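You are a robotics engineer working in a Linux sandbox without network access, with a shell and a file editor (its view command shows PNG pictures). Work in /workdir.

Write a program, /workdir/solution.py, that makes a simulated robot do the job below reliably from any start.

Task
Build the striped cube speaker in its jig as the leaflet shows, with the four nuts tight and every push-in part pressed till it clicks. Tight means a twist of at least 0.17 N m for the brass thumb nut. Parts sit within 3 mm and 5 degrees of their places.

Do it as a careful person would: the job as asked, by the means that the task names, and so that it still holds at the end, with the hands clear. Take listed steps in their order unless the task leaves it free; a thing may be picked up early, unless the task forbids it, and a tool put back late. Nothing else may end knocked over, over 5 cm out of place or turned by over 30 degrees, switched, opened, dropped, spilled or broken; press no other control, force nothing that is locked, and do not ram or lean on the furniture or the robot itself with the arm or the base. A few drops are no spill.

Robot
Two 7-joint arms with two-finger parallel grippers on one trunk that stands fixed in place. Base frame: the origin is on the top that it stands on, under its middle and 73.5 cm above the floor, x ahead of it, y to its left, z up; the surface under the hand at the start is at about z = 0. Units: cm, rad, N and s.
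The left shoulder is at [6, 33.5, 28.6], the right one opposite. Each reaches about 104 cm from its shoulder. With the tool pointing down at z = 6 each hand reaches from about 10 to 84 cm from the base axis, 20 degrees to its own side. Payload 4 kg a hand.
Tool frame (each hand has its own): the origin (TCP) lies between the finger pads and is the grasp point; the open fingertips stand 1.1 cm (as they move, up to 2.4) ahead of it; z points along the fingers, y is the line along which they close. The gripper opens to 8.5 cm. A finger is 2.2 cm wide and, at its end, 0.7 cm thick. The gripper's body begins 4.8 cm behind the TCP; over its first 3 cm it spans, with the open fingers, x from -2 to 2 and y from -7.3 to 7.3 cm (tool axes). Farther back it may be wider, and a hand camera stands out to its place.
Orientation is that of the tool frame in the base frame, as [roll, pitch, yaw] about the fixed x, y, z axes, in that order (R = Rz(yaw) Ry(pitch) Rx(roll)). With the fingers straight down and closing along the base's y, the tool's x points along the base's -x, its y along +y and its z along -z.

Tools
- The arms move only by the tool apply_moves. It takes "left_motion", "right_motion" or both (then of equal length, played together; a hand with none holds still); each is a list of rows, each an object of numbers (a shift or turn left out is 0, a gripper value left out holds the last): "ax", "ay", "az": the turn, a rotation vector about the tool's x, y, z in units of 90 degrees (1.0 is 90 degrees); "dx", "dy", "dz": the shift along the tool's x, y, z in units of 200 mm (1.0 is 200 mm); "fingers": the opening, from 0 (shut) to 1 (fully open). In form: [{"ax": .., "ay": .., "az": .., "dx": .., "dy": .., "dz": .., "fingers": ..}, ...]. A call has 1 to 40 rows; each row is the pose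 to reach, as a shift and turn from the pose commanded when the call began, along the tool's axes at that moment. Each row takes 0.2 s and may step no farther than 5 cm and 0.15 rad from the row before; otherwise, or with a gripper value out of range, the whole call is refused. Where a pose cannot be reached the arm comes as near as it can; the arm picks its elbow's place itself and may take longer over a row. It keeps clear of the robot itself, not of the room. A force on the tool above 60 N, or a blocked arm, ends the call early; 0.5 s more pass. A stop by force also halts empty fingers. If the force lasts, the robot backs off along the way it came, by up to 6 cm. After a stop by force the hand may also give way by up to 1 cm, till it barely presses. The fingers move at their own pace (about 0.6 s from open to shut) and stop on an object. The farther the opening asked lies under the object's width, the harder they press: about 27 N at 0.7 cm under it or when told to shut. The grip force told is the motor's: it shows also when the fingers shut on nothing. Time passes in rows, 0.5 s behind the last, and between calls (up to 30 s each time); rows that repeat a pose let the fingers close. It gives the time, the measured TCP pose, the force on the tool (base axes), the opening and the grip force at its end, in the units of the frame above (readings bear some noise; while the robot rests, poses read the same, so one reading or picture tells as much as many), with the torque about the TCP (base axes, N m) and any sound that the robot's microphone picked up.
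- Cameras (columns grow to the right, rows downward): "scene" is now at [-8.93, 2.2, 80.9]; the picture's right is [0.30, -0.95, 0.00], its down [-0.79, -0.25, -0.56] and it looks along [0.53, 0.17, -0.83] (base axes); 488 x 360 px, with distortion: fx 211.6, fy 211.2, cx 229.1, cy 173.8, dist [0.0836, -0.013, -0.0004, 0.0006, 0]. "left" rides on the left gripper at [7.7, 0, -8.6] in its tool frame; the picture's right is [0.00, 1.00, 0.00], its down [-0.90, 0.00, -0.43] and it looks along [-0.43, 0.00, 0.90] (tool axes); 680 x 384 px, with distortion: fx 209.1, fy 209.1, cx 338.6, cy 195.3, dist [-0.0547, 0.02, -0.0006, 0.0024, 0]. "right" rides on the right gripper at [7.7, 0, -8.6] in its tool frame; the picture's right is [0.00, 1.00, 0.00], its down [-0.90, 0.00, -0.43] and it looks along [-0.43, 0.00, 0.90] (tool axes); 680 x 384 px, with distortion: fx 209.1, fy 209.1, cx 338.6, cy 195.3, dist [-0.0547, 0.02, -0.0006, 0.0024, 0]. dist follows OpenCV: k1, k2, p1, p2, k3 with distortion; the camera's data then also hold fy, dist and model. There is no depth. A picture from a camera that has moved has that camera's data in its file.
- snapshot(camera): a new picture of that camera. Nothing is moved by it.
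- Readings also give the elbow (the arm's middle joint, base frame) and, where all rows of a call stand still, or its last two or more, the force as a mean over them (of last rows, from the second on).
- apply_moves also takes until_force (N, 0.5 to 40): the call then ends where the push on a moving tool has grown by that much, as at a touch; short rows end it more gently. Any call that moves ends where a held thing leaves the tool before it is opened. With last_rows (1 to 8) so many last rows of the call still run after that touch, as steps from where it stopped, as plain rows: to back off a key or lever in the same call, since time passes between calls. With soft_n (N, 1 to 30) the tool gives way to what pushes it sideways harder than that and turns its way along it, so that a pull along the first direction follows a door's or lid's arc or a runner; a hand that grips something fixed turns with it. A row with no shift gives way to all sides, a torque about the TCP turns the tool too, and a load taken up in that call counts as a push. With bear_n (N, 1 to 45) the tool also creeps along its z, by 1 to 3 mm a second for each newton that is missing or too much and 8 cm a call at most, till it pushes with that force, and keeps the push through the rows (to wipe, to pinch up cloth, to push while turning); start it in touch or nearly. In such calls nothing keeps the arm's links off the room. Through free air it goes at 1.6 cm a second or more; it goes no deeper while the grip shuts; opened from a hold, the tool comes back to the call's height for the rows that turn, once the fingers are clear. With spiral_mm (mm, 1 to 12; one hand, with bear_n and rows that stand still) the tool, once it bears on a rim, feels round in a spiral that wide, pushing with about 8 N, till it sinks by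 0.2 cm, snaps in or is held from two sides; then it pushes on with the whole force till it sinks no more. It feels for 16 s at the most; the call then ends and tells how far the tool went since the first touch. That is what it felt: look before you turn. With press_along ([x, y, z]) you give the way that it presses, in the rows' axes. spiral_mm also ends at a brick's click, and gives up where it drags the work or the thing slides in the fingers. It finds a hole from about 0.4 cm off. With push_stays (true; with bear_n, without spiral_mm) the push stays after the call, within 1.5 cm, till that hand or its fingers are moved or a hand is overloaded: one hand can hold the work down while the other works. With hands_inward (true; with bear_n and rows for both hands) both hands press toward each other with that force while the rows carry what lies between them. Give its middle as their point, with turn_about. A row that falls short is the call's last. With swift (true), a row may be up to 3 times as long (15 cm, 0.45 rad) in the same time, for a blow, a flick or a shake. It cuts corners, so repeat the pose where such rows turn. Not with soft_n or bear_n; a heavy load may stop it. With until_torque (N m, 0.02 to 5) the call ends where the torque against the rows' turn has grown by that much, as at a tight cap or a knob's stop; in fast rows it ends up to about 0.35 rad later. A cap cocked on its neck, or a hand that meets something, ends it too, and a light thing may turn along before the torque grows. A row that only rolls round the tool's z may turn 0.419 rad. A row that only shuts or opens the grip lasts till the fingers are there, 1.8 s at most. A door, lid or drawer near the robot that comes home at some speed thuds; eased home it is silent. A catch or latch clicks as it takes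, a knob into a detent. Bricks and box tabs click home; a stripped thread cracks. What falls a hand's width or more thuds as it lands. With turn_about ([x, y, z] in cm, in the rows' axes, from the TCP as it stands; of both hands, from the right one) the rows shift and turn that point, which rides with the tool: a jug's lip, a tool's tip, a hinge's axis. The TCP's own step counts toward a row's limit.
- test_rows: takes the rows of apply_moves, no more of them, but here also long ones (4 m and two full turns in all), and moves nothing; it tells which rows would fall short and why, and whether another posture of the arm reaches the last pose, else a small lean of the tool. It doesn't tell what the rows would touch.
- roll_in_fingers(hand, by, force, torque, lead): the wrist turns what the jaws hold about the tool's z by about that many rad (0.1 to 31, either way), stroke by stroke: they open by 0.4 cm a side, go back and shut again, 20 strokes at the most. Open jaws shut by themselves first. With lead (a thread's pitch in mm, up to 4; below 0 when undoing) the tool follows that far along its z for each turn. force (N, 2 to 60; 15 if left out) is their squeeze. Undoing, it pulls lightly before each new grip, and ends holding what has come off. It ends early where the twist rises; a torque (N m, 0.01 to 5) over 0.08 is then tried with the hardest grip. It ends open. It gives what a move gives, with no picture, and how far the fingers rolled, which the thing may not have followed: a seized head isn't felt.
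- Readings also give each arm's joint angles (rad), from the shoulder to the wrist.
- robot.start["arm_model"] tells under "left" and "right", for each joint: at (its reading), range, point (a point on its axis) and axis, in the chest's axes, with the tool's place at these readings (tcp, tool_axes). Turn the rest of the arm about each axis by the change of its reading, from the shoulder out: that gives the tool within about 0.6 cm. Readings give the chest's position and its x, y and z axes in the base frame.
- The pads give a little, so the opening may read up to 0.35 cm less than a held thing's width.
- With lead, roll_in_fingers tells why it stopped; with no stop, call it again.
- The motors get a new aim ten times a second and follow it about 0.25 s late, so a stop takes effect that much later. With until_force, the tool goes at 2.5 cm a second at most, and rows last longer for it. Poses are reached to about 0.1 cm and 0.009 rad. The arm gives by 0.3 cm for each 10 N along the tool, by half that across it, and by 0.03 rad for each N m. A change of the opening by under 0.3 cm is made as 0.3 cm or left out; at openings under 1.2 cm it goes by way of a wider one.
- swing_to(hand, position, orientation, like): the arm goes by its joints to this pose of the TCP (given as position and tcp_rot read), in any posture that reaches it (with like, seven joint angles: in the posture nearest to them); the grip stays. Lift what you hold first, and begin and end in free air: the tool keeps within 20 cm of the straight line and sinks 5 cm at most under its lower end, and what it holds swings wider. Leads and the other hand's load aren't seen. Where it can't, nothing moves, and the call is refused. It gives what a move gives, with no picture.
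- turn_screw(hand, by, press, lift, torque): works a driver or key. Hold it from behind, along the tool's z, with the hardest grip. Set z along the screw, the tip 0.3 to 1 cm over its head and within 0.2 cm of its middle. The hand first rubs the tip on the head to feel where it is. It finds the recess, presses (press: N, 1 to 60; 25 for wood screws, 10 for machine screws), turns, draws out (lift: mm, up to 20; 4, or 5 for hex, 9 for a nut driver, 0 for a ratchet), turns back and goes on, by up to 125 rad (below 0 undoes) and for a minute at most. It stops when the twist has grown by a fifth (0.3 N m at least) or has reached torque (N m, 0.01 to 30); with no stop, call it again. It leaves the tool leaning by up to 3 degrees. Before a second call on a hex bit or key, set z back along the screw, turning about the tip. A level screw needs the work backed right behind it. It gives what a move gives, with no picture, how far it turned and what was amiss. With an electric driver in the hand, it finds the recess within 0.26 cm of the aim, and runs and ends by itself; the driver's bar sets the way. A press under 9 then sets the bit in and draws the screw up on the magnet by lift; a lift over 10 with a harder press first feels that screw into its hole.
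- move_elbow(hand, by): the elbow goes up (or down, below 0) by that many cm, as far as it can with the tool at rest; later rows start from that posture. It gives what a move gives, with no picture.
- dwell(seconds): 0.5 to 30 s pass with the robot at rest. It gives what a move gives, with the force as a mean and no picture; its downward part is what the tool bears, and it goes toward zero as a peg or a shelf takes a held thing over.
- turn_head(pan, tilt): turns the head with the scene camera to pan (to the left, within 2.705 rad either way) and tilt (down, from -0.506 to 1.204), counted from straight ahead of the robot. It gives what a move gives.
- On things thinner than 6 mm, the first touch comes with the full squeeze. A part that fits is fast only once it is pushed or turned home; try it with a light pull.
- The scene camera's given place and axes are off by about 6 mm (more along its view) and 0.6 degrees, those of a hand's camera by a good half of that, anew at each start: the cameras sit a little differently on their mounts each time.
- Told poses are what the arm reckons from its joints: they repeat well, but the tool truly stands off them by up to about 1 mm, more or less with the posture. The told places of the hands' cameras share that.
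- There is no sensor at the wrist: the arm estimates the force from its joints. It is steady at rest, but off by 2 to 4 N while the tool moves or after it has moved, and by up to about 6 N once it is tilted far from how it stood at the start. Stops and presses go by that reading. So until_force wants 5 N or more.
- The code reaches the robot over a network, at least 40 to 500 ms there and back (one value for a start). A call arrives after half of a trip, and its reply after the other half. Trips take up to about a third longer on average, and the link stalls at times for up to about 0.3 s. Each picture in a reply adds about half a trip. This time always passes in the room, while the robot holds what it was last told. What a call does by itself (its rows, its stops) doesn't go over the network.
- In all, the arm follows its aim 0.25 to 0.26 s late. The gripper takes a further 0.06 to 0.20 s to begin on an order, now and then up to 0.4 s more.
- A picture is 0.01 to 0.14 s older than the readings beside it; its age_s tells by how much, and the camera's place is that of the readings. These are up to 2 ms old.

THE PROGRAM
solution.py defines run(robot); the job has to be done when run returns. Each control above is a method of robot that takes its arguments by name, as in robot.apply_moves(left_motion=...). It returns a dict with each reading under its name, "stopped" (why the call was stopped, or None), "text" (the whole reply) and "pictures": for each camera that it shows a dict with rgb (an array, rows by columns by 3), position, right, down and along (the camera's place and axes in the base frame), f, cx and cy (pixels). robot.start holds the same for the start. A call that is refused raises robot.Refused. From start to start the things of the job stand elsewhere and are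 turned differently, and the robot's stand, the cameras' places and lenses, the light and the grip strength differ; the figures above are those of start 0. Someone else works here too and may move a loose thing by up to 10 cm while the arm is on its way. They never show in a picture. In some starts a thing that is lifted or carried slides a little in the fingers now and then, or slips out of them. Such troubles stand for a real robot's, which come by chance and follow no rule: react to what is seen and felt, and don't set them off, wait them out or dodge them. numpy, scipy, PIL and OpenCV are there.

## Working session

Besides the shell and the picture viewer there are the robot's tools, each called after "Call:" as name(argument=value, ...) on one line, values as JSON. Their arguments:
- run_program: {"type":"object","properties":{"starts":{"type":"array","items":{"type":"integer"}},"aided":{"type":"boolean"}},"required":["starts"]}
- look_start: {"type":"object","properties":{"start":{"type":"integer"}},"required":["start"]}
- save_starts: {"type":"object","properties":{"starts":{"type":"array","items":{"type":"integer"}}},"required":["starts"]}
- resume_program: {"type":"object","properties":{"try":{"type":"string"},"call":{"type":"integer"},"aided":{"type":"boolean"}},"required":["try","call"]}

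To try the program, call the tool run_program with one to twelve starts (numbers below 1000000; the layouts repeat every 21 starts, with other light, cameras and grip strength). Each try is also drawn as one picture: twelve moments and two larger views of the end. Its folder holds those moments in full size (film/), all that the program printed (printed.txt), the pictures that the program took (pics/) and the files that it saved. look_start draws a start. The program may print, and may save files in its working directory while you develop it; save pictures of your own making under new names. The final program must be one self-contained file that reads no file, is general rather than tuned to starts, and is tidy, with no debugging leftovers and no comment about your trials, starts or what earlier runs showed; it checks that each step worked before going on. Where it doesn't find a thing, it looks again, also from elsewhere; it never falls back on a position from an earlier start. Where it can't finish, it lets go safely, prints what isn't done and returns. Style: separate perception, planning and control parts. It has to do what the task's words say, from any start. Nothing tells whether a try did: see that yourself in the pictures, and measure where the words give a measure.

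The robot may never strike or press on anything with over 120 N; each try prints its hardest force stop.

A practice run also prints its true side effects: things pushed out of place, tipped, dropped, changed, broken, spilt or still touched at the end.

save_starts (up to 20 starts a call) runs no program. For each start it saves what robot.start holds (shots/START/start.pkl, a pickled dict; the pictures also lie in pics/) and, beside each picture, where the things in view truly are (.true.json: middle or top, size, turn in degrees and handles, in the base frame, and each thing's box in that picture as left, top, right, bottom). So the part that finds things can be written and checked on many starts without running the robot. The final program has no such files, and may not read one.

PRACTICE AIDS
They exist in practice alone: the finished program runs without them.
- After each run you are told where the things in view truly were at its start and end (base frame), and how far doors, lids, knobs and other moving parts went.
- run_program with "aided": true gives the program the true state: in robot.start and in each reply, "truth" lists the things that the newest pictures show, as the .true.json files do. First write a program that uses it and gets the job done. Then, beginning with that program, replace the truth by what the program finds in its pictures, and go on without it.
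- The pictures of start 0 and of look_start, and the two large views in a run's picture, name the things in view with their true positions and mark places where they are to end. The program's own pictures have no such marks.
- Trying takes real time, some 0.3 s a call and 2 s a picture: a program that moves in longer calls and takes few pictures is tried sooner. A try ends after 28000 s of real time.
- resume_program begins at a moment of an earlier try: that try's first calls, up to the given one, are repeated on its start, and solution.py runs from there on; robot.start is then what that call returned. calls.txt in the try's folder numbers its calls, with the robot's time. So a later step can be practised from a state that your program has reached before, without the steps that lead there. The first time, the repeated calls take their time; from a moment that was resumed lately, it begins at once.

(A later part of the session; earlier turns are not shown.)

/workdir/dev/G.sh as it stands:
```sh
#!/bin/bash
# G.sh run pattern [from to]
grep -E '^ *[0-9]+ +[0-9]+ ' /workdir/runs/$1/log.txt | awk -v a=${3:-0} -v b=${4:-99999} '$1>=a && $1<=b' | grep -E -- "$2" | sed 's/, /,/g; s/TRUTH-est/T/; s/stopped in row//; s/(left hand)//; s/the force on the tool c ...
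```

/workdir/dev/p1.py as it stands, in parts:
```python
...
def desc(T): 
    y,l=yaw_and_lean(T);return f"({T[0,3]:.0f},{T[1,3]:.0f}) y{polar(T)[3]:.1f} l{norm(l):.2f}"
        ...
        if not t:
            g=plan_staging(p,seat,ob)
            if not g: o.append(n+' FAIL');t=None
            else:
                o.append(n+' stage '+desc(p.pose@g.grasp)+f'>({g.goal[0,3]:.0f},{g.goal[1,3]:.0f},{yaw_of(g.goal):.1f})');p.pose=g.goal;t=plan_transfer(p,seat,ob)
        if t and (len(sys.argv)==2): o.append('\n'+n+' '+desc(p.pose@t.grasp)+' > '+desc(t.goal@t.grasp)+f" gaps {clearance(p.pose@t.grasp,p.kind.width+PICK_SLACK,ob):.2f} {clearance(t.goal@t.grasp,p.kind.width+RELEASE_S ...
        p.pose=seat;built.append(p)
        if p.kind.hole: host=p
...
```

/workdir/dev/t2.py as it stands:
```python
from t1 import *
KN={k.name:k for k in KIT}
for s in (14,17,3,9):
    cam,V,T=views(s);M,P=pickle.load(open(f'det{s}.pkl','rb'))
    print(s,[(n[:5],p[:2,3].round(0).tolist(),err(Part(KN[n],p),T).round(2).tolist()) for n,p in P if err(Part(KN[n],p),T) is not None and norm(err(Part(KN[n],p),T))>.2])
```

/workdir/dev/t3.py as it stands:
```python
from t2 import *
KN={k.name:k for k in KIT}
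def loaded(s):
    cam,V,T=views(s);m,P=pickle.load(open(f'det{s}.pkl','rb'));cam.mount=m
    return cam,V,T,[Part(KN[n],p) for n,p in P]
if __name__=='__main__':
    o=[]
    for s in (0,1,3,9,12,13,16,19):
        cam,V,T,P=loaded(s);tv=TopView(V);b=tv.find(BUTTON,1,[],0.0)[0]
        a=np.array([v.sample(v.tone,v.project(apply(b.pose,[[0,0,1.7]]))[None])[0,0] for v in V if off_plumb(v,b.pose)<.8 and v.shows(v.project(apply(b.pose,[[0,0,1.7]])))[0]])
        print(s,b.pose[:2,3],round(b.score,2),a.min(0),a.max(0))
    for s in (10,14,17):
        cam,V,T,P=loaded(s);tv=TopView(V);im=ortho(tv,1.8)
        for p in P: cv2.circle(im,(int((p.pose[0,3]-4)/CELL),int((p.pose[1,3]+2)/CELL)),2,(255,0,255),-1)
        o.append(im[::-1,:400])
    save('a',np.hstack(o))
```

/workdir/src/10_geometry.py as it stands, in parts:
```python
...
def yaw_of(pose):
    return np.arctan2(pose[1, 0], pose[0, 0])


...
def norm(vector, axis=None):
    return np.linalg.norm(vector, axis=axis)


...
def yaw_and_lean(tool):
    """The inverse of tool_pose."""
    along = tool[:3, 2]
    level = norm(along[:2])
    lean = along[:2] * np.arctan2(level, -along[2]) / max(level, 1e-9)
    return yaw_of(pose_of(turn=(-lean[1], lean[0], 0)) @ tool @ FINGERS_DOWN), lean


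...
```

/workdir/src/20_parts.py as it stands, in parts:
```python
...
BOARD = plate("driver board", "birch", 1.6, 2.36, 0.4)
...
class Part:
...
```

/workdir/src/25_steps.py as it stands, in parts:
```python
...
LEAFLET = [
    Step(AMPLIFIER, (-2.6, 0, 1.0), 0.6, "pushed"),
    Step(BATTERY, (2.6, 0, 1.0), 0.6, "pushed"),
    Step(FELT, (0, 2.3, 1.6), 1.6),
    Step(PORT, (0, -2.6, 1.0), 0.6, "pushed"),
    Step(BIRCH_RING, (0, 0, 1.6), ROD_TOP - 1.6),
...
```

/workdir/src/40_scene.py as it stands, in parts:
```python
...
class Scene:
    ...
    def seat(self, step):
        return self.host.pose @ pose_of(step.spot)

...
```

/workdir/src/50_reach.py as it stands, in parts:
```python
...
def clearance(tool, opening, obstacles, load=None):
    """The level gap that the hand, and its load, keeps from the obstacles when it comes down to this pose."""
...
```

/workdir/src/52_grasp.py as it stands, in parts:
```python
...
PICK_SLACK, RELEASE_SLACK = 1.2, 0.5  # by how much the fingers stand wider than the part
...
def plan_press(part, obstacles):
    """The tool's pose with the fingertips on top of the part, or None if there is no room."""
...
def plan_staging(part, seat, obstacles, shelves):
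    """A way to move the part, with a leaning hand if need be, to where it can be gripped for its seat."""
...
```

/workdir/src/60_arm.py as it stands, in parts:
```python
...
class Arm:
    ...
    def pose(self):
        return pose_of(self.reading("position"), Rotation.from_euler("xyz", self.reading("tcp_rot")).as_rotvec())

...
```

```bash
cd /workdir/dev && python - <<'E'
s=open('p1.py').read()
s=s.replace('plan_staging(p,seat,ob)','plan_staging(p,seat,ob,[q for q in loose if q.kind is BOARD])').replace('{g.goal[1,3]:.0f},','{g.goal[1,3]:.0f},{g.goal[2,3]:.0f},')
s=s.replace("        p.pose=seat;built.append(p)","""        if t and st is LEAFLET[4]: o.append(f'R1 drop {t.goal[2,3]-seat[2,3]:.1f} gap {clearance(t.goal@t.grasp,p.kind.width+RELEASE_SLACK,ob):.2f}')
        if t and clearance(t.goal@t.grasp,p.kind.width+RELEASE_SLACK,ob)<.3: o.append(n+f' tight {clearance(t.goal@t.grasp,p.kind.width+RELEASE_SLACK,ob):.2f}')
        if t and clearance(p.pose@t.grasp,p.kind.width+PICK_SLACK,ob)<.3: o.append(n+f' picktight {clearance(p.pose@t.grasp,p.kind.width+PICK_SLACK,ob):.2f}')
        if st.fixing=='pushed' and plan_press(Part(p.kind,seat),ob) is None: o.append(n+' NOPRESS')
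        p.pose=seat;built.append(p)""").replace("n+' stage '+desc(p.pose@g.grasp)+f'>(","n[:2]+f' l{norm(yaw_and_lean(p.pose@g.grasp)[1]):.1f}>(").replace(',{yaw_of(g.goal):.1f})',')')
open('p1.py','w').write(s)
E
export OMP_NUM_THREADS=1; (python p1.py 0 1 2 3 4 5 6 7 8 9 > o1.txt 2>&1 & python p1.py 10 11 12 13 14 15 16 17 18 19 > o2.txt 2>&1; wait); cat o1.txt o2.txt
```

```text
14 [('tweet', [20.0, 27.0], [-0.22, 0.17]), ('thumb', [30.0, 34.0], [-0.17, 0.12]), ('thumb', [40.0, 33.0], [-0.18, 0.11]), ('felt ', [29.0, 21.0], [-0.17, 0.14]), ('batte', [47.0, 24.0], [-0.2, 0.07]), ('cone ', [64.0, 24.0], [-0.19, 0.08]), ('birch', [76.0, 10.0], [-0.2, 0.09]), ('birch', [93.0, 27.0], [-0.19, 0.08]), ('drive', [37.0, 9.0], [-0.22, 0.12]), ('front', [22.0, 11.0], [-0.22, 0.15])]
17 [('thumb', [53.0, 26.0], [0.06, 0.22]), ('cone ', [72.0, 24.0], [-0.01, 0.2]), ('birch', [85.0, 9.0], [0.04, 0.22]), ('birch', [102.0, 29.0], [0.04, 0.27]), ('walnu', [84.0, 28.0], [0.03, 0.21]), ('walnu', [100.0, 14.0], [0.06, 0.23])]
3 [('tweet', [24.0, 26.0], [-0.2, 0.26]), ('drive', [44.0, 12.0], [-0.13, 0.17])]
9 [('tweet', [21.0, 27.0], [-0.24, 0.09]), ('felt ', [27.0, 24.0], [-0.22, 0.02]), ('batte', [43.0, 23.0], [-0.19, -0.08])]
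0 5 ampli tight 0.20|batte tight 0.20|fe l0.1>(36,26,0)|R1 drop 1.2 gap 1.82|bi l0.6>(82,29,0)|wa l0.8>(80,16,0)|kn l0.1>(36,34,0)|kn l0.2>(34,28,0)|tw l0.5>(34,28,0)
1 5 ampli tight 0.20|batte tight 0.20|fe l0.1>(34,28,0)|R1 drop 1.2 gap 1.82|bi l0.5>(82,28,0)|wa l0.8>(80,16,0)|th l0.2>(34,28,0)|kn l0.3>(26,12,0)|kn l0.5>(32,22,0)|tw l0.1>(36,34,0)
2 5 ampli tight 0.20|batte tight 0.20|fe l0.1>(34,28,0)|R1 drop 1.2 gap 1.82|bi l0.6>(82,26,0)|wa l0.8>(80,16,0)|th l0.1>(34,28,0)|kn l0.3>(34,28,0)|kn l0.6>(24,11,0)|tw l0.3>(32,22,0)
3 4 ampli tight 0.20|batte tight 0.20|fe l0.1>(34,24,0)|R1 drop 1.2 gap 1.82|birch picktight 0.23|bi l0.6>(82,28,0)|wa l0.9>(82,23,0)|kn l0.2>(34,28,0)|kn l0.2>(26,12,0)|tw l0.2>(32,22,0)
4 5 ampli tight 0.20|batte tight 0.20|R1 drop 1.2 gap 1.82|bi l0.5>(82,26,0)|wa l0.8>(80,16,0)|th l0.1>(36,34,0)|kn l0.3>(34,28,0)|kn l0.5>(32,22,0)|tw l0.2>(36,34,0)
5 5 ampli tight 0.20|batte tight 0.20|R1 drop 1.2 gap 1.82|bi l0.6>(82,29,0)|wa l0.7>(80,16,0)|th l0.2>(34,28,0)|bu l0.6>(64,24,0)|kn l0.1>(26,12,0)|kn l0.5>(24,11,0)|gr l0.2>(56,26,0)
6 5 ampli tight 0.20|batte tight 0.20|fe l0.1>(40,28,0)|R1 drop 1.2 gap 1.82|bi l0.5>(82,29,0)|wa l0.6>(80,14,0)|th l0.1>(34,28,0)|kn l0.1>(36,34,0)|kn l0.5>(26,12,0)|tw l0.2>(30,17,0)
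7 5 am l0.1>(62,32,0)|ampli tight 0.20|batte tight 0.20|R1 drop 1.2 gap 0.69|bi l0.5>(82,28,0)|wa l0.6>(80,14,0)|th l0.2>(36,34,0)|kn l0.2>(34,28,0)|kn l0.2>(30,17,0)|tw l0.5>(32,22,0)
8 5 ampli tight 0.20|batte tight 0.20|fe l0.2>(36,28,0)|R1 drop 1.2 gap 0.69|bi l0.6>(82,26,0)|wa l0.8>(80,16,0)|kn l0.3>(34,28,0)|kn l0.5>(24,11,0)|tw l0.3>(32,22,0)|gr l0.2>(52,26,0)
9 5 ampli tight 0.20|batte tight 0.20|fe l0.1>(38,30,0)|R1 drop 1.2 gap 1.82|bi l0.6>(82,26,0)|wa l0.7>(80,16,0)|th l0.1>(34,28,0)|kn l0.1>(36,34,0)|kn l0.3>(36,34,0)|tw l0.3>(32,22,0)
14 [('tweet', [20.0, 27.0], [-0.22, 0.17]), ('thumb', [30.0, 34.0], [-0.17, 0.12]), ('thumb', [40.0, 33.0], [-0.18, 0.11]), ('felt ', [29.0, 21.0], [-0.17, 0.14]), ('batte', [47.0, 24.0], [-0.2, 0.07]), ('cone ', [64.0, 24.0], [-0.19, 0.08]), ('birch', [76.0, 10.0], [-0.2, 0.09]), ('birch', [93.0, 27.0], [-0.19, 0.08]), ('drive', [37.0, 9.0], [-0.22, 0.12]), ('front', [22.0, 11.0], [-0.22, 0.15])]
17 [('thumb', [53.0, 26.0], [0.06, 0.22]), ('cone ', [72.0, 24.0], [-0.01, 0.2]), ('birch', [85.0, 9.0], [0.04, 0.22]), ('birch', [102.0, 29.0], [0.04, 0.27]), ('walnu', [84.0, 28.0], [0.03, 0.21]), ('walnu', [100.0, 14.0], [0.06, 0.23])]
3 [('tweet', [24.0, 26.0], [-0.2, 0.26]), ('drive', [44.0, 12.0], [-0.13, 0.17])]
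9 [('tweet', [21.0, 27.0], [-0.24, 0.09]), ('felt ', [27.0, 24.0], [-0.22, 0.02]), ('batte', [43.0, 23.0], [-0.19, -0.08])]
10 5 ampli tight 0.20|batte tight 0.20|fe l0.3>(34,24,0)|po l0.1>(34,24,0)|R1 drop 1.2 gap 1.82|bi l0.6>(82,28,0)|wa l0.6>(80,14,0)|kn l0.5>(24,11,0)|none|tw l0.1>(36,34,0)
11 5 ampli tight 0.20|batte tight 0.20|fe l0.2>(32,22,0)|R1 drop 1.2 gap 1.82|bi l0.5>(82,28,0)|wa l0.6>(80,14,0)|th l0.1>(34,28,0)|kn l0.1>(34,28,0)|kn l0.5>(34,28,0)|tw l0.5>(24,11,0)
12 5 ampli tight 0.20|ba l0.4>(44,23,0)|batte tight 0.20|R1 drop 1.2 gap 1.82|bi l0.5>(82,29,0)|wa l0.7>(80,16,0)|th l0.1>(36,34,0)|kn l0.3>(34,28,0)|kn l0.5>(34,28,0)|tw l0.2>(30,17,0)
13 4 ampli tight 0.20|batte tight 0.20|R1 drop 1.2 gap 1.82|bi l0.8>(82,28,0)|wa l0.6>(82,22,0)|kn l0.1>(34,28,0)|kn l0.2>(32,22,0)
14 5 ampli tight 0.20|batte tight 0.20|R1 drop 1.2 gap 1.82|bi l0.5>(82,28,0)|wa l0.7>(80,16,0)|th l0.1>(36,34,0)|kn l0.2>(36,34,0)|none|tw l0.3>(32,22,0)
15 4 ampli tight 0.20|batte tight 0.20|R1 drop 1.2 gap 1.82|bi l0.8>(82,28,0)|wa l0.8>(82,23,0)|kn l0.1>(34,28,0)|kn l0.2>(34,28,0)|tw l0.1>(36,34,0)
16 4 ampli tight 0.20|ampli picktight 0.24|batte tight 0.20|fe l0.2>(34,28,0)|R1 drop 1.2 gap 1.82|bi l0.6>(82,29,0)|wa l0.8>(80,16,0)|kn l0.5>(24,11,0)|kn l0.6>(34,28,0)|tw l0.5>(32,22,0)
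17 3 ampli tight 0.20|batte tight 0.20|bi l0.3>(53,12,2)|R1 drop 1.2 gap 1.82|bi l0.9>(53,12,2)|wa l0.9>(82,29,0)|kn l0.2>(34,26,0)
18 5 ampli tight 0.20|batte tight 0.20|R1 drop 1.2 gap 1.82|bi l0.5>(82,26,0)|wa l0.8>(80,16,0)|kn l0.3>(36,30,0)|kn l0.5>(32,20,0)|tw l0.1>(34,28,0)|gr l0.1>(54,26,0)
19 5 ampli tight 0.20|batte tight 0.20|fe l0.1>(34,28,0)|R1 drop 1.2 gap 1.82|bi l0.6>(82,29,0)|wa l0.7>(80,16,0)|th l0.1>(36,34,0)|kn l0.3>(36,34,0)|kn l0.3>(32,22,0)|tw l0.5>(22,10,0)
```

```bash
cd /workdir && echo "from t1 import *
KN={k.name:k for k in KIT}" > dev/t2.py
```

```text
(no output)
```

Call:
run_program(starts=[17,10,13,5,12,7], aided=true)

```text
start 17: the program ran to its end; ended at 1304 s after 534 calls; force stops 0; side effects: cs back tipped; cs back was pushed out of place; cs front is still touched; picture: runs/016_start17/film.png
truly, at the start (base frame, cm): felt damper middle [36.6, 23.1, 2.0], turned -178.0 degrees; birch ring middle [102.4, 28.8, 1.0], turned 171.0 degrees; walnut ring middle [83.9, 28.1, 1.0], turned -174.0 degrees; birch ring middle [84.7, 8.7, 1.0], turned -174.0 degrees; walnut ring middle [100.3, 13.7, 1.0], turned 172.0 degrees; birch driver board middle [53.2, 12.1, 0.8], turned -179.0 degrees; white cone driver middle [72.1, 24.2, 1.8], turned -176.0 degrees; walnut front plate middle [28.0, 13.9, 1.0], turned -179.0 degrees; battery pack middle [65.9, 33.5, 1.1], turned 163.0 degrees; amplifier module middle [46.9, 22.1, 1.1], turned -168.0 degrees; port tube middle [48.7, 29.7, 2.4], turned -166.0 degrees; brass thumb nut middle [53.4, 25.7, 0.7], turned -162.0 degrees; brass thumb nut middle [39.7, 17.9, 0.7], turned 151.0 degrees; brass thumb nut middle [48.1, 35.8, 0.7], turned -148.0 degrees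; brass thumb nut middle [44.4, 30.8, 0.7], turned 175.0 degrees; copper dome tweeter middle [38.3, 29.0, 0.9], turned 170.0 degrees
truly, at the end (base frame, cm): birch ring middle [43.5, 22.5, 6.1], turned 144.0 degrees; walnut ring middle [42.4, 21.0, 6.0], turned -18.0 degrees; birch ring middle [41.3, 19.5, 6.0], turned 144.0 degrees; walnut ring middle [44.6, 24.1, 6.1], turned 144.0 degrees; birch driver board middle [45.7, 25.5, 6.0], turned 144.0 degrees; white cone driver middle [45.5, 25.3, 6.0], turned 145.0 degrees; walnut front plate middle [46.7, 27.0, 6.0], turned 144.0 degrees; brass thumb nut middle [52.9, 25.8, 0.7], turned -163.0 degrees; brass thumb nut middle [50.9, 24.9, 1.4], turned -36.0 degrees; brass thumb nut middle [43.5, 30.3, 1.4], turned -36.0 degrees; aluminium knob middle [31.4, 26.4, 0.8], turned 179.0 degrees; aluminium knob middle [26.9, 30.2, 0.8], turned -171.0 degrees; power button middle [56.1, 34.5, 0.7], turned 168.0 degrees; round grille middle [61.4, 25.5, 0.6], turned 180.0 degrees; walnut speaker back middle [43.5, 22.6, 6.0], turned 144.0 degrees; leaflet middle [35.6, -8.7, 13.3], turned 176.0 degrees
not done: thumb nut

start 10: the program ran to its end; ended at 2011 s after 887 calls; force stops 0; side effects: none; picture: runs/016_start10/film.png
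truly, at the start (base frame, cm): felt damper middle [22.8, 26.8, 2.0], turned -162.0 degrees; birch ring middle [94.6, 27.5, 1.0], turned 175.0 degrees; walnut ring middle [76.4, 28.0, 1.0], turned 164.0 degrees; birch ring middle [75.1, 10.4, 1.0], turned 171.0 degrees; walnut ring middle [91.8, 12.0, 1.0], turned 178.0 degrees; birch driver board middle [39.2, 9.7, 0.8], turned 177.0 degrees; white cone driver middle [61.3, 26.6, 1.8], turned 165.0 degrees; walnut front plate middle [22.8, 8.5, 1.0], turned -174.0 degrees; battery pack middle [42.7, 22.8, 1.1], turned 148.0 degrees; amplifier module middle [36.8, 23.7, 1.1], turned -176.0 degrees; port tube middle [29.5, 27.9, 2.4], turned -168.0 degrees; brass thumb nut middle [56.4, 34.3, 0.7], turned -168.0 degrees; brass thumb nut middle [43.1, 32.6, 0.7], turned 158.0 degrees; brass thumb nut middle [32.5, 19.3, 0.7], turned 177.0 degrees; brass thumb nut middle [34.6, 30.5, 0.7], turned -151.0 degrees; copper dome tweeter middle [29.6, 33.7, 0.9], turned 167.0 degrees
truly, at the end (base frame, cm): birch ring middle [56.9, 12.0, 6.4], turned 180.0 degrees; walnut ring middle [56.9, 12.0, 4.5], turned 180.0 degrees; birch ring middle [56.9, 12.0, 2.6], turned 180.0 degrees; walnut ring middle [56.9, 12.0, 8.3], turned 180.0 degrees; birch driver board middle [56.9, 12.0, 10.0], turned 180.0 degrees; walnut front plate middle [56.9, 12.1, 11.8], turned 180.0 degrees; brass thumb nut middle [52.4, 7.5, 12.8], turned 40.0 degrees; brass thumb nut middle [61.6, 16.7, 12.6], turned 109.0 degrees; brass thumb nut middle [52.4, 16.7, 12.6], turned 175.0 degrees; brass thumb nut middle [61.6, 7.5, 12.8], turned -79.0 degrees; copper dome tweeter middle [56.9, 7.6, 12.5], turned 149.0 degrees; aluminium knob middle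 [52.3, 12.1, 12.8], turned -137.0 degrees; aluminium knob middle [61.5, 12.1, 12.8], turned 179.0 degrees; power button middle [56.9, 16.7, 12.6], turned -174.0 degrees; round grille middle [56.9, 12.1, 12.3], turned 143.0 degrees; red lead middle [34.8, -34.2, 0.2]
not done: grille

start 13: the program ran to its end; ended at 2037 s after 848 calls; force stops 0; side effects: none; picture: runs/016_start13/film.png
truly, at the start (base frame, cm): felt damper middle [32.2, 20.8, 2.0], turned 180.0 degrees; birch ring middle [98.0, 27.2, 1.0], turned -175.0 degrees; walnut ring middle [83.3, 27.0, 1.0], turned 173.0 degrees; birch ring middle [79.0, 11.8, 1.0], turned 180.0 degrees; walnut ring middle [93.6, 11.1, 1.0], turned 179.0 degrees; birch driver board middle [43.2, 10.5, 0.8], turned 167.0 degrees; white cone driver middle [67.2, 25.6, 1.8], turned -169.0 degrees; walnut front plate middle [27.5, 11.2, 1.0], turned 175.0 degrees; battery pack middle [51.4, 21.9, 1.1], turned -167.0 degrees; amplifier module middle [42.3, 24.7, 1.1], turned -159.0 degrees; port tube middle [37.9, 26.1, 2.4], turned 180.0 degrees; brass thumb nut middle [48.9, 30.0, 0.7], turned 169.0 degrees; brass thumb nut middle [45.2, 36.0, 0.7], turned 160.0 degrees; brass thumb nut middle [38.3, 32.2, 0.7], turned -165.0 degrees; brass thumb nut middle [32.0, 33.8, 0.7], turned 175.0 degrees; copper dome tweeter middle [37.6, 36.4, 0.9], turned -175.0 degrees
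truly, at the end (base frame, cm): birch ring middle [62.0, 11.9, 6.4], turned -180.0 degrees; walnut ring middle [62.0, 11.9, 4.4], turned 90.0 degrees; birch ring middle [62.0, 11.9, 2.6], turned -180.0 degrees; walnut ring middle [62.0, 11.9, 8.3], turned -180.0 degrees; birch driver board middle [62.0, 11.9, 10.0], turned -180.0 degrees; walnut front plate middle [62.0, 12.0, 11.8], turned 180.0 degrees; brass thumb nut middle [57.5, 7.4, 12.8], turned 130.0 degrees; brass thumb nut middle [57.5, 16.6, 12.6], turned 62.0 degrees; brass thumb nut middle [66.7, 7.4, 12.8], turned 10.0 degrees; aluminium knob middle [57.4, 12.0, 12.8], turned -160.0 degrees; power button middle [62.0, 16.6, 12.6], turned 166.0 degrees; round grille middle [62.0, 12.0, 12.3], turned 166.0 degrees; black lead middle [33.2, -34.2, 0.2]; red lead middle [39.8, -34.2, 0.2]; red lead middle [26.6, -34.2, 0.2]; black banana plug middle [34.8, -46.5, 0.6], turned 0.0 degrees
not done: grille

start 5: the program ran to its end; ended at 1544 s after 701 calls; force stops 0; side effects: none; picture: runs/016_start5/film.png
truly, at the start (base frame, cm): felt damper middle [31.9, 23.3, 2.0], turned 140.0 degrees; birch ring middle [94.0, 29.7, 1.0], turned -165.0 degrees; walnut ring middle [76.9, 26.6, 1.0], turned -160.0 degrees; birch ring middle [73.8, 9.1, 1.0], turned -173.0 degrees; walnut ring middle [95.2, 10.7, 1.0], turned -171.0 degrees; birch driver board middle [39.2, 9.9, 0.8], turned 172.0 degrees; white cone driver middle [64.6, 27.7, 1.8], turned 177.0 degrees; walnut front plate middle [18.3, 8.5, 1.0], turned 175.0 degrees; battery pack middle [44.7, 22.2, 1.1], turned -172.0 degrees; amplifier module middle [40.0, 21.2, 1.1], turned 176.0 degrees; port tube middle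 [41.6, 28.0, 2.4], turned 151.0 degrees; brass thumb nut middle [46.0, 28.4, 0.7], turned -179.0 degrees; brass thumb nut middle [47.1, 34.9, 0.7], turned 149.0 degrees; brass thumb nut middle [33.2, 31.5, 0.7], turned 148.0 degrees; brass thumb nut middle [26.9, 30.2, 0.7], turned 170.0 degrees; copper dome tweeter middle [27.3, 18.3, 0.9], turned 162.0 degrees
truly, at the end (base frame, cm): birch ring middle [56.9, 12.0, 6.4], turned 180.0 degrees; walnut ring middle [56.9, 12.0, 4.5], turned 180.0 degrees; birch ring middle [56.9, 12.0, 2.5], turned -90.0 degrees; walnut ring middle [56.9, 12.0, 8.3], turned 180.0 degrees; birch driver board middle [56.9, 12.1, 10.0], turned 180.0 degrees; walnut front plate middle [57.0, 12.1, 11.8], turned -180.0 degrees; brass thumb nut middle [52.4, 16.6, 12.6], turned 82.0 degrees; brass thumb nut middle [61.6, 16.6, 12.6], turned 94.0 degrees; brass thumb nut middle [52.4, 7.4, 12.8], turned 163.0 degrees; brass thumb nut middle [61.6, 7.4, 12.8], turned 109.0 degrees; copper dome tweeter middle [57.0, 7.6, 12.6], turned 146.0 degrees; aluminium knob middle [52.4, 12.1, 12.8], turned -150.0 degrees; aluminium knob middle [61.6, 12.1, 12.8], turned -166.0 degrees; power button middle [57.0, 16.7, 12.6], turned 168.0 degrees; round grille middle [57.0, 12.1, 12.3], turned 176.0 degrees; walnut speaker back middle [57.0, 12.0, 6.4], turned 180.0 degrees

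start 12: the program ran to its end; ended at 1557 s after 673 calls; force stops 0; side effects: none; picture: runs/016_start12/film.png
truly, at the start (base frame, cm): felt damper middle [32.0, 29.9, 2.0], turned 155.0 degrees; birch ring middle [90.7, 29.2, 1.0], turned -171.0 degrees; walnut ring middle [75.5, 31.6, 1.0], turned 178.0 degrees; birch ring middle [74.6, 14.7, 1.0], turned 180.0 degrees; walnut ring middle [96.8, 10.9, 1.0], turned -169.0 degrees; birch driver board middle [36.6, 12.1, 0.8], turned 175.0 degrees; white cone driver middle [62.1, 26.8, 1.8], turned -153.0 degrees; walnut front plate middle [18.1, 13.2, 1.0], turned -166.0 degrees; battery pack middle [47.1, 16.3, 1.1], turned 174.0 degrees; amplifier module middle [35.9, 23.0, 1.1], turned 176.0 degrees; port tube middle [30.8, 21.9, 2.4], turned -146.0 degrees; brass thumb nut middle [45.2, 29.9, 0.7], turned 174.0 degrees; brass thumb nut middle [38.9, 35.6, 0.7], turned -161.0 degrees; brass thumb nut middle [40.2, 29.8, 0.7], turned 175.0 degrees; brass thumb nut middle [27.9, 36.0, 0.7], turned -174.0 degrees; copper dome tweeter middle [21.5, 23.0, 0.9], turned 169.0 degrees
truly, at the end (base frame, cm): birch ring middle [57.0, 11.9, 6.4], turned 180.0 degrees; walnut ring middle [57.0, 11.9, 4.5], turned -180.0 degrees; birch ring middle [57.0, 12.0, 2.5], turned -90.0 degrees; walnut ring middle [57.0, 12.0, 8.3], turned -180.0 degrees; birch driver board middle [57.0, 11.9, 10.0], turned -180.0 degrees; walnut front plate middle [57.1, 12.0, 11.8], turned -180.0 degrees; brass thumb nut middle [52.5, 16.5, 12.6], turned 80.0 degrees; brass thumb nut middle [61.7, 16.5, 12.6], turned 84.0 degrees; brass thumb nut middle [52.5, 7.3, 12.8], turned 168.0 degrees; brass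 thumb nut middle [61.7, 7.3, 12.8], turned 8.0 degrees; copper dome tweeter middle [57.1, 7.5, 12.6], turned 155.0 degrees; aluminium knob middle [52.5, 12.0, 12.8], turned -167.0 degrees; aluminium knob middle [61.7, 12.0, 12.8], turned 161.0 degrees; power button middle [57.0, 16.6, 12.6], turned 152.0 degrees; round grille middle [57.1, 12.0, 12.3], turned 160.0 degrees; walnut speaker back middle [57.1, 11.9, 6.4], turned -180.0 degrees

start 7: the program ran to its end; ended at 97 s after 34 calls; force stops 0; side effects: none; picture: runs/016_start7/film.png
truly, at the start (base frame, cm): felt damper middle [29.9, 26.9, 2.0], turned 172.0 degrees; birch ring middle [91.9, 27.7, 1.0], turned -166.0 degrees; walnut ring middle [74.2, 26.5, 1.0], turned 178.0 degrees; birch ring middle [73.8, 10.8, 1.0], turned -175.0 degrees; walnut ring middle [93.5, 10.9, 1.0], turned 180.0 degrees; birch driver board middle [40.1, 10.9, 0.8], turned -177.0 degrees; white cone driver middle [63.4, 24.1, 1.8], turned 174.0 degrees; walnut front plate middle [20.8, 10.7, 1.0], turned -171.0 degrees; battery pack middle [42.6, 21.2, 1.1], turned -177.0 degrees; amplifier module middle [38.6, 22.5, 1.1], turned -174.0 degrees; port tube middle [34.1, 28.1, 2.4], turned 176.0 degrees; brass thumb nut middle [45.0, 30.2, 0.7], turned -179.0 degrees; brass thumb nut middle [48.4, 36.3, 0.7], turned 174.0 degrees; brass thumb nut middle [32.9, 32.3, 0.7], turned 158.0 degrees; brass thumb nut middle [26.8, 34.9, 0.7], turned -167.0 degrees; copper dome tweeter middle [18.9, 26.3, 0.9], turned 164.0 degrees
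truly, at the end (base frame, cm): felt damper middle [29.9, 26.9, 2.0], turned 172.0 degrees; birch ring middle [91.9, 27.7, 1.0], turned -166.0 degrees; walnut ring middle [74.2, 26.5, 1.0], turned 178.0 degrees; birch ring middle [73.8, 10.8, 1.0], turned -175.0 degrees; walnut ring middle [93.5, 10.9, 1.0], turned 180.0 degrees; birch driver board middle [40.1, 10.9, 0.8], turned -177.0 degrees; white cone driver middle [63.4, 24.1, 1.8], turned 174.0 degrees; walnut front plate middle [20.8, 10.7, 1.0], turned -171.0 degrees; battery pack middle [42.6, 21.2, 1.1], turned -177.0 degrees; amplifier module middle [38.6, 22.5, 1.1], turned -174.0 degrees; port tube middle [34.1, 28.1, 2.4], turned 176.0 degrees; brass thumb nut middle [45.0, 30.2, 0.7], turned -179.0 degrees; brass thumb nut middle [48.4, 36.3, 0.7], turned 174.0 degrees; brass thumb nut middle [32.9, 32.3, 0.7], turned 158.0 degrees; brass thumb nut middle [26.8, 34.9, 0.7], turned -167.0 degrees; copper dome tweeter middle [18.9, 26.3, 0.9], turned 164.0 degrees
not done: amplifier
```

```bash
cd /workdir; for r in runs/016*; do echo $r; dev/G.sh ${r#runs/} 'SETBACK|gone|nudged|press |Trace|REFUSED' | head -24; done
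```

```text
runs/016_start10
 594 1419 press 15 0.091 ['','','']
 595 1420 press 25 0.031 ['','','','snap']
 658 1514 SETBACK tweeter it doesn't sit in the fingers as it should
 699 1597 press 15 0.197 ['','','']
 700 1599 press 25 0.087 ['','','','snap']
 701 1601 SETBACK grille it slipped out of the fingers
 732 1668 SETBACK grille it wasn't found
 763 1736 SETBACK grille it wasn't found
 794 1806 SETBACK grille it wasn't found
 825 1874 SETBACK grille it wasn't found
 856 1943 SETBACK grille it wasn't found
 887 2011 SETBACK grille it wasn't found
runs/016_start12
 46 115 press 15 -0.037 ['','','']
 47 117 press 25 -0.147 ['','','','snap']
 292 522 SETBACK thumb nut it slipped out of the fingers
 583 1415 press 15 -0.075 ['','','']
 584 1417 press 25 -0.135 ['','','','snap']
runs/016_start13
 82 176 SETBACK felt damper it doesn't sit in the fingers as it should
 98 202 SETBACK felt damper it doesn't sit in the fingers as it should
 239 446 nudged (0,0,0) -0.005
 661 1613 press 15 0.052 ['','','']
 662 1615 press 25 -0.028 ['','','','snap']
 663 1616 SETBACK grille it slipped out of the fingers
 693 1682 SETBACK grille it wasn't found
 724 1753 SETBACK grille it wasn't found
 755 1824 SETBACK grille it wasn't found
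 786 1894 SETBACK grille it wasn't found
 817 1965 SETBACK grille it wasn't found
 848 2036 SETBACK grille it wasn't found
runs/016_start17
 497 1256 SETBACK thumb nut a move ended 0.5 cm short; out of reach
 509 1275 SETBACK thumb nut the fingers met something on their way down
 514 1280 SETBACK thumb nut the fingers met something on their way down
 519 1286 SETBACK thumb nut the fingers met something on their way down
 524 1292 SETBACK thumb nut the fingers met something on their way down
 529 1298 SETBACK thumb nut the fingers met something on their way down
 534 1304 SETBACK thumb nut the fingers met something on their way down
runs/016_start5
 76 155 SETBACK felt damper it slipped out of the fingers
 527 1297 SETBACK button it isn't seen between the fingers
 530 1300 gone [('button',[62.3,20.6])] 0.629 0.000
 530 1300 SETBACK button it isn't where it was
 623 1433 SETBACK tweeter it doesn't sit in the fingers as it should
 639 1455 SETBACK tweeter it doesn't sit in the fingers as it should
 694 1533 press 15 0.016 ['','','snap']
runs/016_start7
 28 74 SETBACK amplifier no way to grip it was found
 29 88 SETBACK amplifier no way to grip it was found
 30 90 SETBACK amplifier no way to grip it was found
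 31 92 SETBACK amplifier no way to grip it was found
 32 94 SETBACK amplifier no way to grip it was found
 33 95 SETBACK amplifier no way to grip it was found
 34 97 SETBACK amplifier no way to grip it was found
```

```bash
cd /workdir && W=150 dev/G.sh 016_start12 'TQ|started|pulled' | sed 's/the twist at the wrist rose to the torque asked for/ROSE/; s/T \[[^]]*\]//; s/tilt 0//' | head -50; W=120 dev/G.sh 016_start12 ' stroke ' | sed 's/; the.*//; s/the torque against.*/TQSTOP/' | head -22
```

```text
 309 553 started 0.435 None ['','']  yaw 97.0 
 310 555 pulled True 0.435  yaw 97.0 
 342 664 TQ first ROSE 0.035  yaw -160.0 
 343 666 TQ undone  yaw -103.0 
 345 680 TQ 0.050 ROSE 0.035 None  yaw -115.0 
 347 694 TQ 0.100 ROSE 0.314 None  yaw -152.0 
 349 709 TQ 0.170 ROSE 0.419 None  yaw 170.0 
 351 723 TQ 0.250 ROSE 0.297 None  yaw 146.0 
 353 739 TQ 0.350 ROSE 0.471 None  yaw 109.0 
 355 755 TQ 0.500 ROSE 0.820 None  yaw 94.0 
 357 767 TQ 0.700 None 2.496 None  yaw 72.0 
 378 802 started 0.604 None ['','']  yaw 76.0 
 379 804 pulled True 0.622  yaw 76.0 
 399 874 TQ first None 2.496  yaw -142.0 
 411 919 TQ first ROSE 0.035  yaw -83.0 
 412 922 TQ undone  yaw -25.0 
 414 938 TQ 0.050 ROSE 0.489 None  yaw -67.0 
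 416 951 TQ 0.100 ROSE 0.035 None  yaw -77.0 
 418 964 TQ 0.170 ROSE 0.035 None  yaw -94.0 
 420 975 TQ 0.250 None 2.496 None  yaw 128.0 
 422 990 TQ 0.350 ROSE 0.297 None  yaw 99.0 
 424 1011 TQ 0.500 None 2.496 None  yaw 87.0 
 426 1026 TQ 0.700 None 2.496 None  yaw 85.0 
 428 1038 TQ 1.000 None 2.496 None  yaw 83.0 
 430 1050 TQ 1.500 None 2.496 None  yaw 82.0 
 450 1086 started 0.466 None ['','']  yaw 96.0 
 451 1088 pulled True 0.466  yaw 96.0 
 461 1122 TQ first None 2.496  yaw -46.0 
 473 1168 TQ first ROSE 0.017  yaw -50.0 
 475 1180 TQ 0.300 None 2.496 None  yaw 167.0 
 503 1227 started 0.413 None ['','']  yaw 107.0 
 504 1229 pulled True 0.423  yaw 107.0 
 510 1247 TQ first None 2.496  yaw -66.0 
 528 1315 TQ first ROSE 0.000  yaw 163.0 
 530 1334 TQ 0.300 None 2.496 None  yaw 7.0 
 314 565 stroke 0 2.283 None T [-0.03,-0.1,0.5] yaw -59.0 tilt 0
 316 571 stroke 1 2.280 None T [-0.03,-0.1,0.4] yaw 146.0 tilt 0
 318 578 stroke 2 2.288 None T [-0.03,-0.0,0.4] yaw -7.0 tilt 0
 320 584 stroke 3 2.282 None T [-0.03,-0.0,0.3] yaw -161.0 tilt 0
 322 590 stroke 4 2.285 None T [-0.03,-0.0,0.3] yaw 45.0 tilt 0
 324 597 stroke 5 2.282 None T [-0.03,-0.0,0.3] yaw -110.0 tilt 0
 326 605 stroke 6 2.289 None T [-0.03,-0.0,0.2] yaw 95.0 tilt 0
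 328 612 stroke 7 2.277 None T [-0.03,-0.0,0.2] yaw -62.0 tilt 0
 330 619 stroke 8 2.283 None T [-0.03,-0.0,0.1] yaw 144.0 tilt 0
 332 625 stroke 9 2.283 None T [-0.03,-0.0,0.1] yaw -9.0 tilt 0
 334 632 stroke 10 2.285 None T [-0.03,-0.0,0.0] yaw -163.0 tilt 0
 336 639 stroke 11 2.287 None T [-0.03,-0.0,0.0] yaw 42.0 tilt 0
 338 646 stroke 12 2.284 None T [-0.03,-0.0,0.0] yaw -113.0 tilt 0
 340 651 stroke 13 -1.989 4 : the torque grew by the amount asked
 383 813 stroke 0 2.282 None T [0.02,0.09,0.5] yaw -79.0 tilt 0
 385 821 stroke 1 2.278 None T [0.12,0.09,0.4] yaw 125.0 tilt 1
 387 828 stroke 2 2.285 None T [0.02,0.09,0.4] yaw -31.0 tilt 0
 389 836 stroke 3 2.287 None T [0.02,-0.01,0.3] yaw 174.0 tilt 0
 391 843 stroke 4 2.280 None T [0.02,-0.01,0.3] yaw 20.0 tilt 0
 393 850 stroke 5 2.287 None T [0.02,-0.01,0.3] yaw -134.0 tilt 0
 395 857 stroke 6 2.285 None T [0.02,0.09,0.2] yaw 71.0 tilt 0
 397 863 stroke 7 -2.494 6 : the torque grew by the amount asked
```

```bash
cd /workdir && Q=1 W=190 dev/G.sh 016_start17 '.' 484 498; W=150 dev/G.sh 016_start17 'TQ|started|pulled|lowered thumb|transfer thumb' | sed 's/the twist at the wrist rose to the torque asked for/ROSE/; s/tilt 0//' | tail -24
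```

```text
 484 1219 MOVED battery pack [69.6,12.0,2.7] [0.0,-0.1,0.1] tilt 2
 484 1219 MOVED amplifier module [64.4,12.0,2.6] [0.0,0.0,0.2] tilt 2
 484 1219 # apply 13 [71.51,7.89,16.15] w 2.320 F [-5.0,5.2,-5.3] T 0.180 q [0.44,1.18,0.48,0.34,-0.44,1.66,-2.13] 
 485 1219 hold moved [0.0,-0.0,0.0] [0.0,-0.0,-0.0] agree 0.800 0.800 0.990 T [-0.04,-0.3,-0.2] yaw -89.0 tilt 2
 485 1219 misfit 0.344 0.188 0.006
 486 1220 # apply 2 [71.48,7.72,16.11] w 2.320 F [-3.9,5.9,-3.0] T 0.150 q [0.44,1.18,0.48,0.33,-0.44,1.66,-2.14] 
 487 1220 hold moved [-0.03,-0.01,-0.1] [-0.02,0.02,-0.0] agree 0.689 0.867 0.980 T [-0.03,-0.21,-0.22] yaw -89.0 tilt 1
 487 1220 misfit 0.158 0.108 0.006
 488 1221 MOVED battery pack [69.7,12.0,2.8] [0.1,0.0,0.1] tilt 1
 488 1221 MOVED amplifier module [64.5,12.0,2.7] [0.1,0.0,0.1] tilt 1
 488 1221 # apply 2 [71.55,7.56,16.12] w 2.320 F [-5.1,5.3,-2.6] T 0.150 q [0.43,1.18,0.47,0.32,-0.44,1.67,-2.13] 
 489 1221 hold moved [0.0,0.0,0.0] [-0.0,0.0,-0.0] agree 0.844 0.844 0.980 T [-0.06,-0.26,-0.21] yaw -89.0 tilt 1
 489 1221 misfit 0.019 0.098 0.005
 490 1222 # apply 4 until_f=6.0 [71.52,7.61,16.12] w 2.320 F [-5.7,2.6,-3.2] T 0.130 q [0.44,1.17,0.47,0.34,-0.44,1.66,-2.12] 3 : FORCE
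 491 1240 MOVED battery pack [69.6,11.2,2.5] [0.0,-0.8,-0.2] tilt 4
 491 1240 MOVED amplifier module [64.4,11.2,2.5] [0.0,-0.8,0.1] tilt 4
 491 1240 # apply 6 bear_n=8 spiral_=2.5 [71.55,7.36,15.94] w 2.320 F [2.6,5.1,6.5] T -0.070 q [0.45,1.15,0.46,0.4,-0.42,1.61,-2.15] 
 492 1244 # apply 21 bear_n=6 [71.53,7.38,15.81] w 2.320 F [2.8,3.8,5.4] T -0.010 q [0.39,1.14,0.13,0.4,-0.13,1.58,0.49] 
 492 1244 started 1.044 None ['','','','','','','','','',''] T [-0.07,-0.1,0.15] yaw 117.0 tilt 4
 493 1246 # apply 5 until_f=6.0 [71.41,7.34,15.93] w 2.320 F [1.6,3.0,-3.0] T -0.070 q [0.39,1.15,0.13,0.39,-0.13,1.6,0.48] 
 493 1246 pulled False 1.163 T [-0.05,-0.07,0.13] yaw 117.0 tilt 4
 494 1251 MOVED amplifier module [65.3,10.2,2.9] [0.9,-1.0,0.4] tilt 8
 494 1251 # apply 21 [71.38,7.3,17.28] w 2.350 F [0.8,0.2,-5.5] T -0.110 q [0.45,1.08,0.36,0.52,-0.33,1.52,-1.42] 
 495 1254 MOVED battery pack [69.8,10.7,2.9] [0.2,-0.5,0.4] tilt 5
 495 1254 MOVED amplifier module [64.6,10.4,2.7] [-0.7,0.2,-0.2] tilt 5
 495 1254 # apply 12 [71.56,7.16,16.51] w 2.320 F [5.2,-3.0,4.0] T 0.010 q [0.43,1.18,0.44,0.3,-0.41,1.68,-2.13] 
 496 1255 MOVED battery pack [69.9,10.8,2.9] [0.1,0.1,0.0] tilt 5
 496 1255 MOVED amplifier module [64.7,10.5,2.7] [0.1,0.1,0.0] tilt 5
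 496 1255 # apply 2 [71.7,7.29,16.45] w 2.320 F [8.5,-6.9,7.3] T -0.020 q [0.43,1.18,0.44,0.32,-0.41,1.66,-2.14] 
 497 1256 # apply 2 [71.66,7.46,16.53] w 2.320 F [11.9,-9.3,10.0] T -0.020 q [0.42,1.19,0.44,0.29,-0.41,1.68,-2.14] 
 497 1256 SETBACK thumb nut a move ended 0.5 cm short; out of reach
 498 1257 # apply 3 [71.38,7.93,17.01] w 2.320 F [4.5,-3.4,0.9] T -0.090 q [0.4,1.22,0.44,0.2,-0.41,1.76,-2.16] 
 412 992 TQ 0.250 None 2.496 None T [0.05,-0.13,-0.1] yaw 98.0 
 414 1010 TQ 0.350 ROSE 0.838 None T [0.05,-0.13,-0.1] yaw 80.0 
 416 1021 TQ 0.500 None 2.496 None T [0.05,-0.13,-0.1] yaw 71.0 
 418 1034 TQ 0.700 None 2.496 None T [0.05,-0.13,-0.1] yaw 69.0 
 420 1046 TQ 1.000 None 2.496 None T [0.05,-0.13,-0.1] yaw 67.0 
 422 1058 TQ 1.500 None 2.496 None T [0.05,-0.03,-0.1] yaw 42.0 tilt 1
 427 1067 transfer thumb nut [48.12,35.94] merit 1.520 drop 0.000 turn 0.000 at [0.0,0.0]
 438 1084 lowered thumb nut 0.503 ['']
 439 1089 started 0.423 None ['',''] T [0.05,-0.11,0.07] yaw 133.0 
 440 1091 pulled True 0.433 T [0.01,-0.17,0.06] yaw 133.0 
 460 1164 TQ first ROSE 0.733 T [-0.04,-0.12,0.2] yaw -7.0 
 462 1177 TQ 0.300 None 2.496 None T [-0.04,-0.12,0.1] yaw -139.0 
 467 1186 transfer thumb nut [53.46,25.92] merit 1.513 drop 0.000 turn -0.003 at [0.0,0.0]
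 480 1204 lowered thumb nut 0.700 ['']
 481 1209 started 0.610 None ['',''] T [-0.13,0.01,-0.12] yaw 118.0 
 482 1210 pulled False 0.730 T [-0.07,0.02,-0.14] yaw 118.0 
 492 1244 started 1.044 None ['','','','','','','','','',''] T [-0.07,-0.1,0.15] yaw 117.0 tilt 4
 493 1246 pulled False 1.163 T [-0.05,-0.07,0.13] yaw 117.0 tilt 4
 505 1270 transfer thumb nut [53.54,25.96] merit 1.511 drop 0.000 turn -0.003 at [0.0,0.0]
 510 1276 transfer thumb nut [52.71,25.75] merit 1.520 drop 0.000 turn -0.003 at [0.0,0.0]
 515 1282 transfer thumb nut [52.74,25.85] merit 1.520 drop 0.000 turn -0.003 at [0.0,0.0]
 520 1288 transfer thumb nut [52.8,25.85] merit 1.520 drop 0.000 turn -0.003 at [0.0,0.0]
 525 1294 transfer thumb nut [52.79,25.91] merit 1.520 drop 0.000 turn -0.003 at [0.0,0.0]
 530 1300 transfer thumb nut [52.8,25.9] merit 1.520 drop 0.000 turn -0.003 at [0.0,0.0]
```

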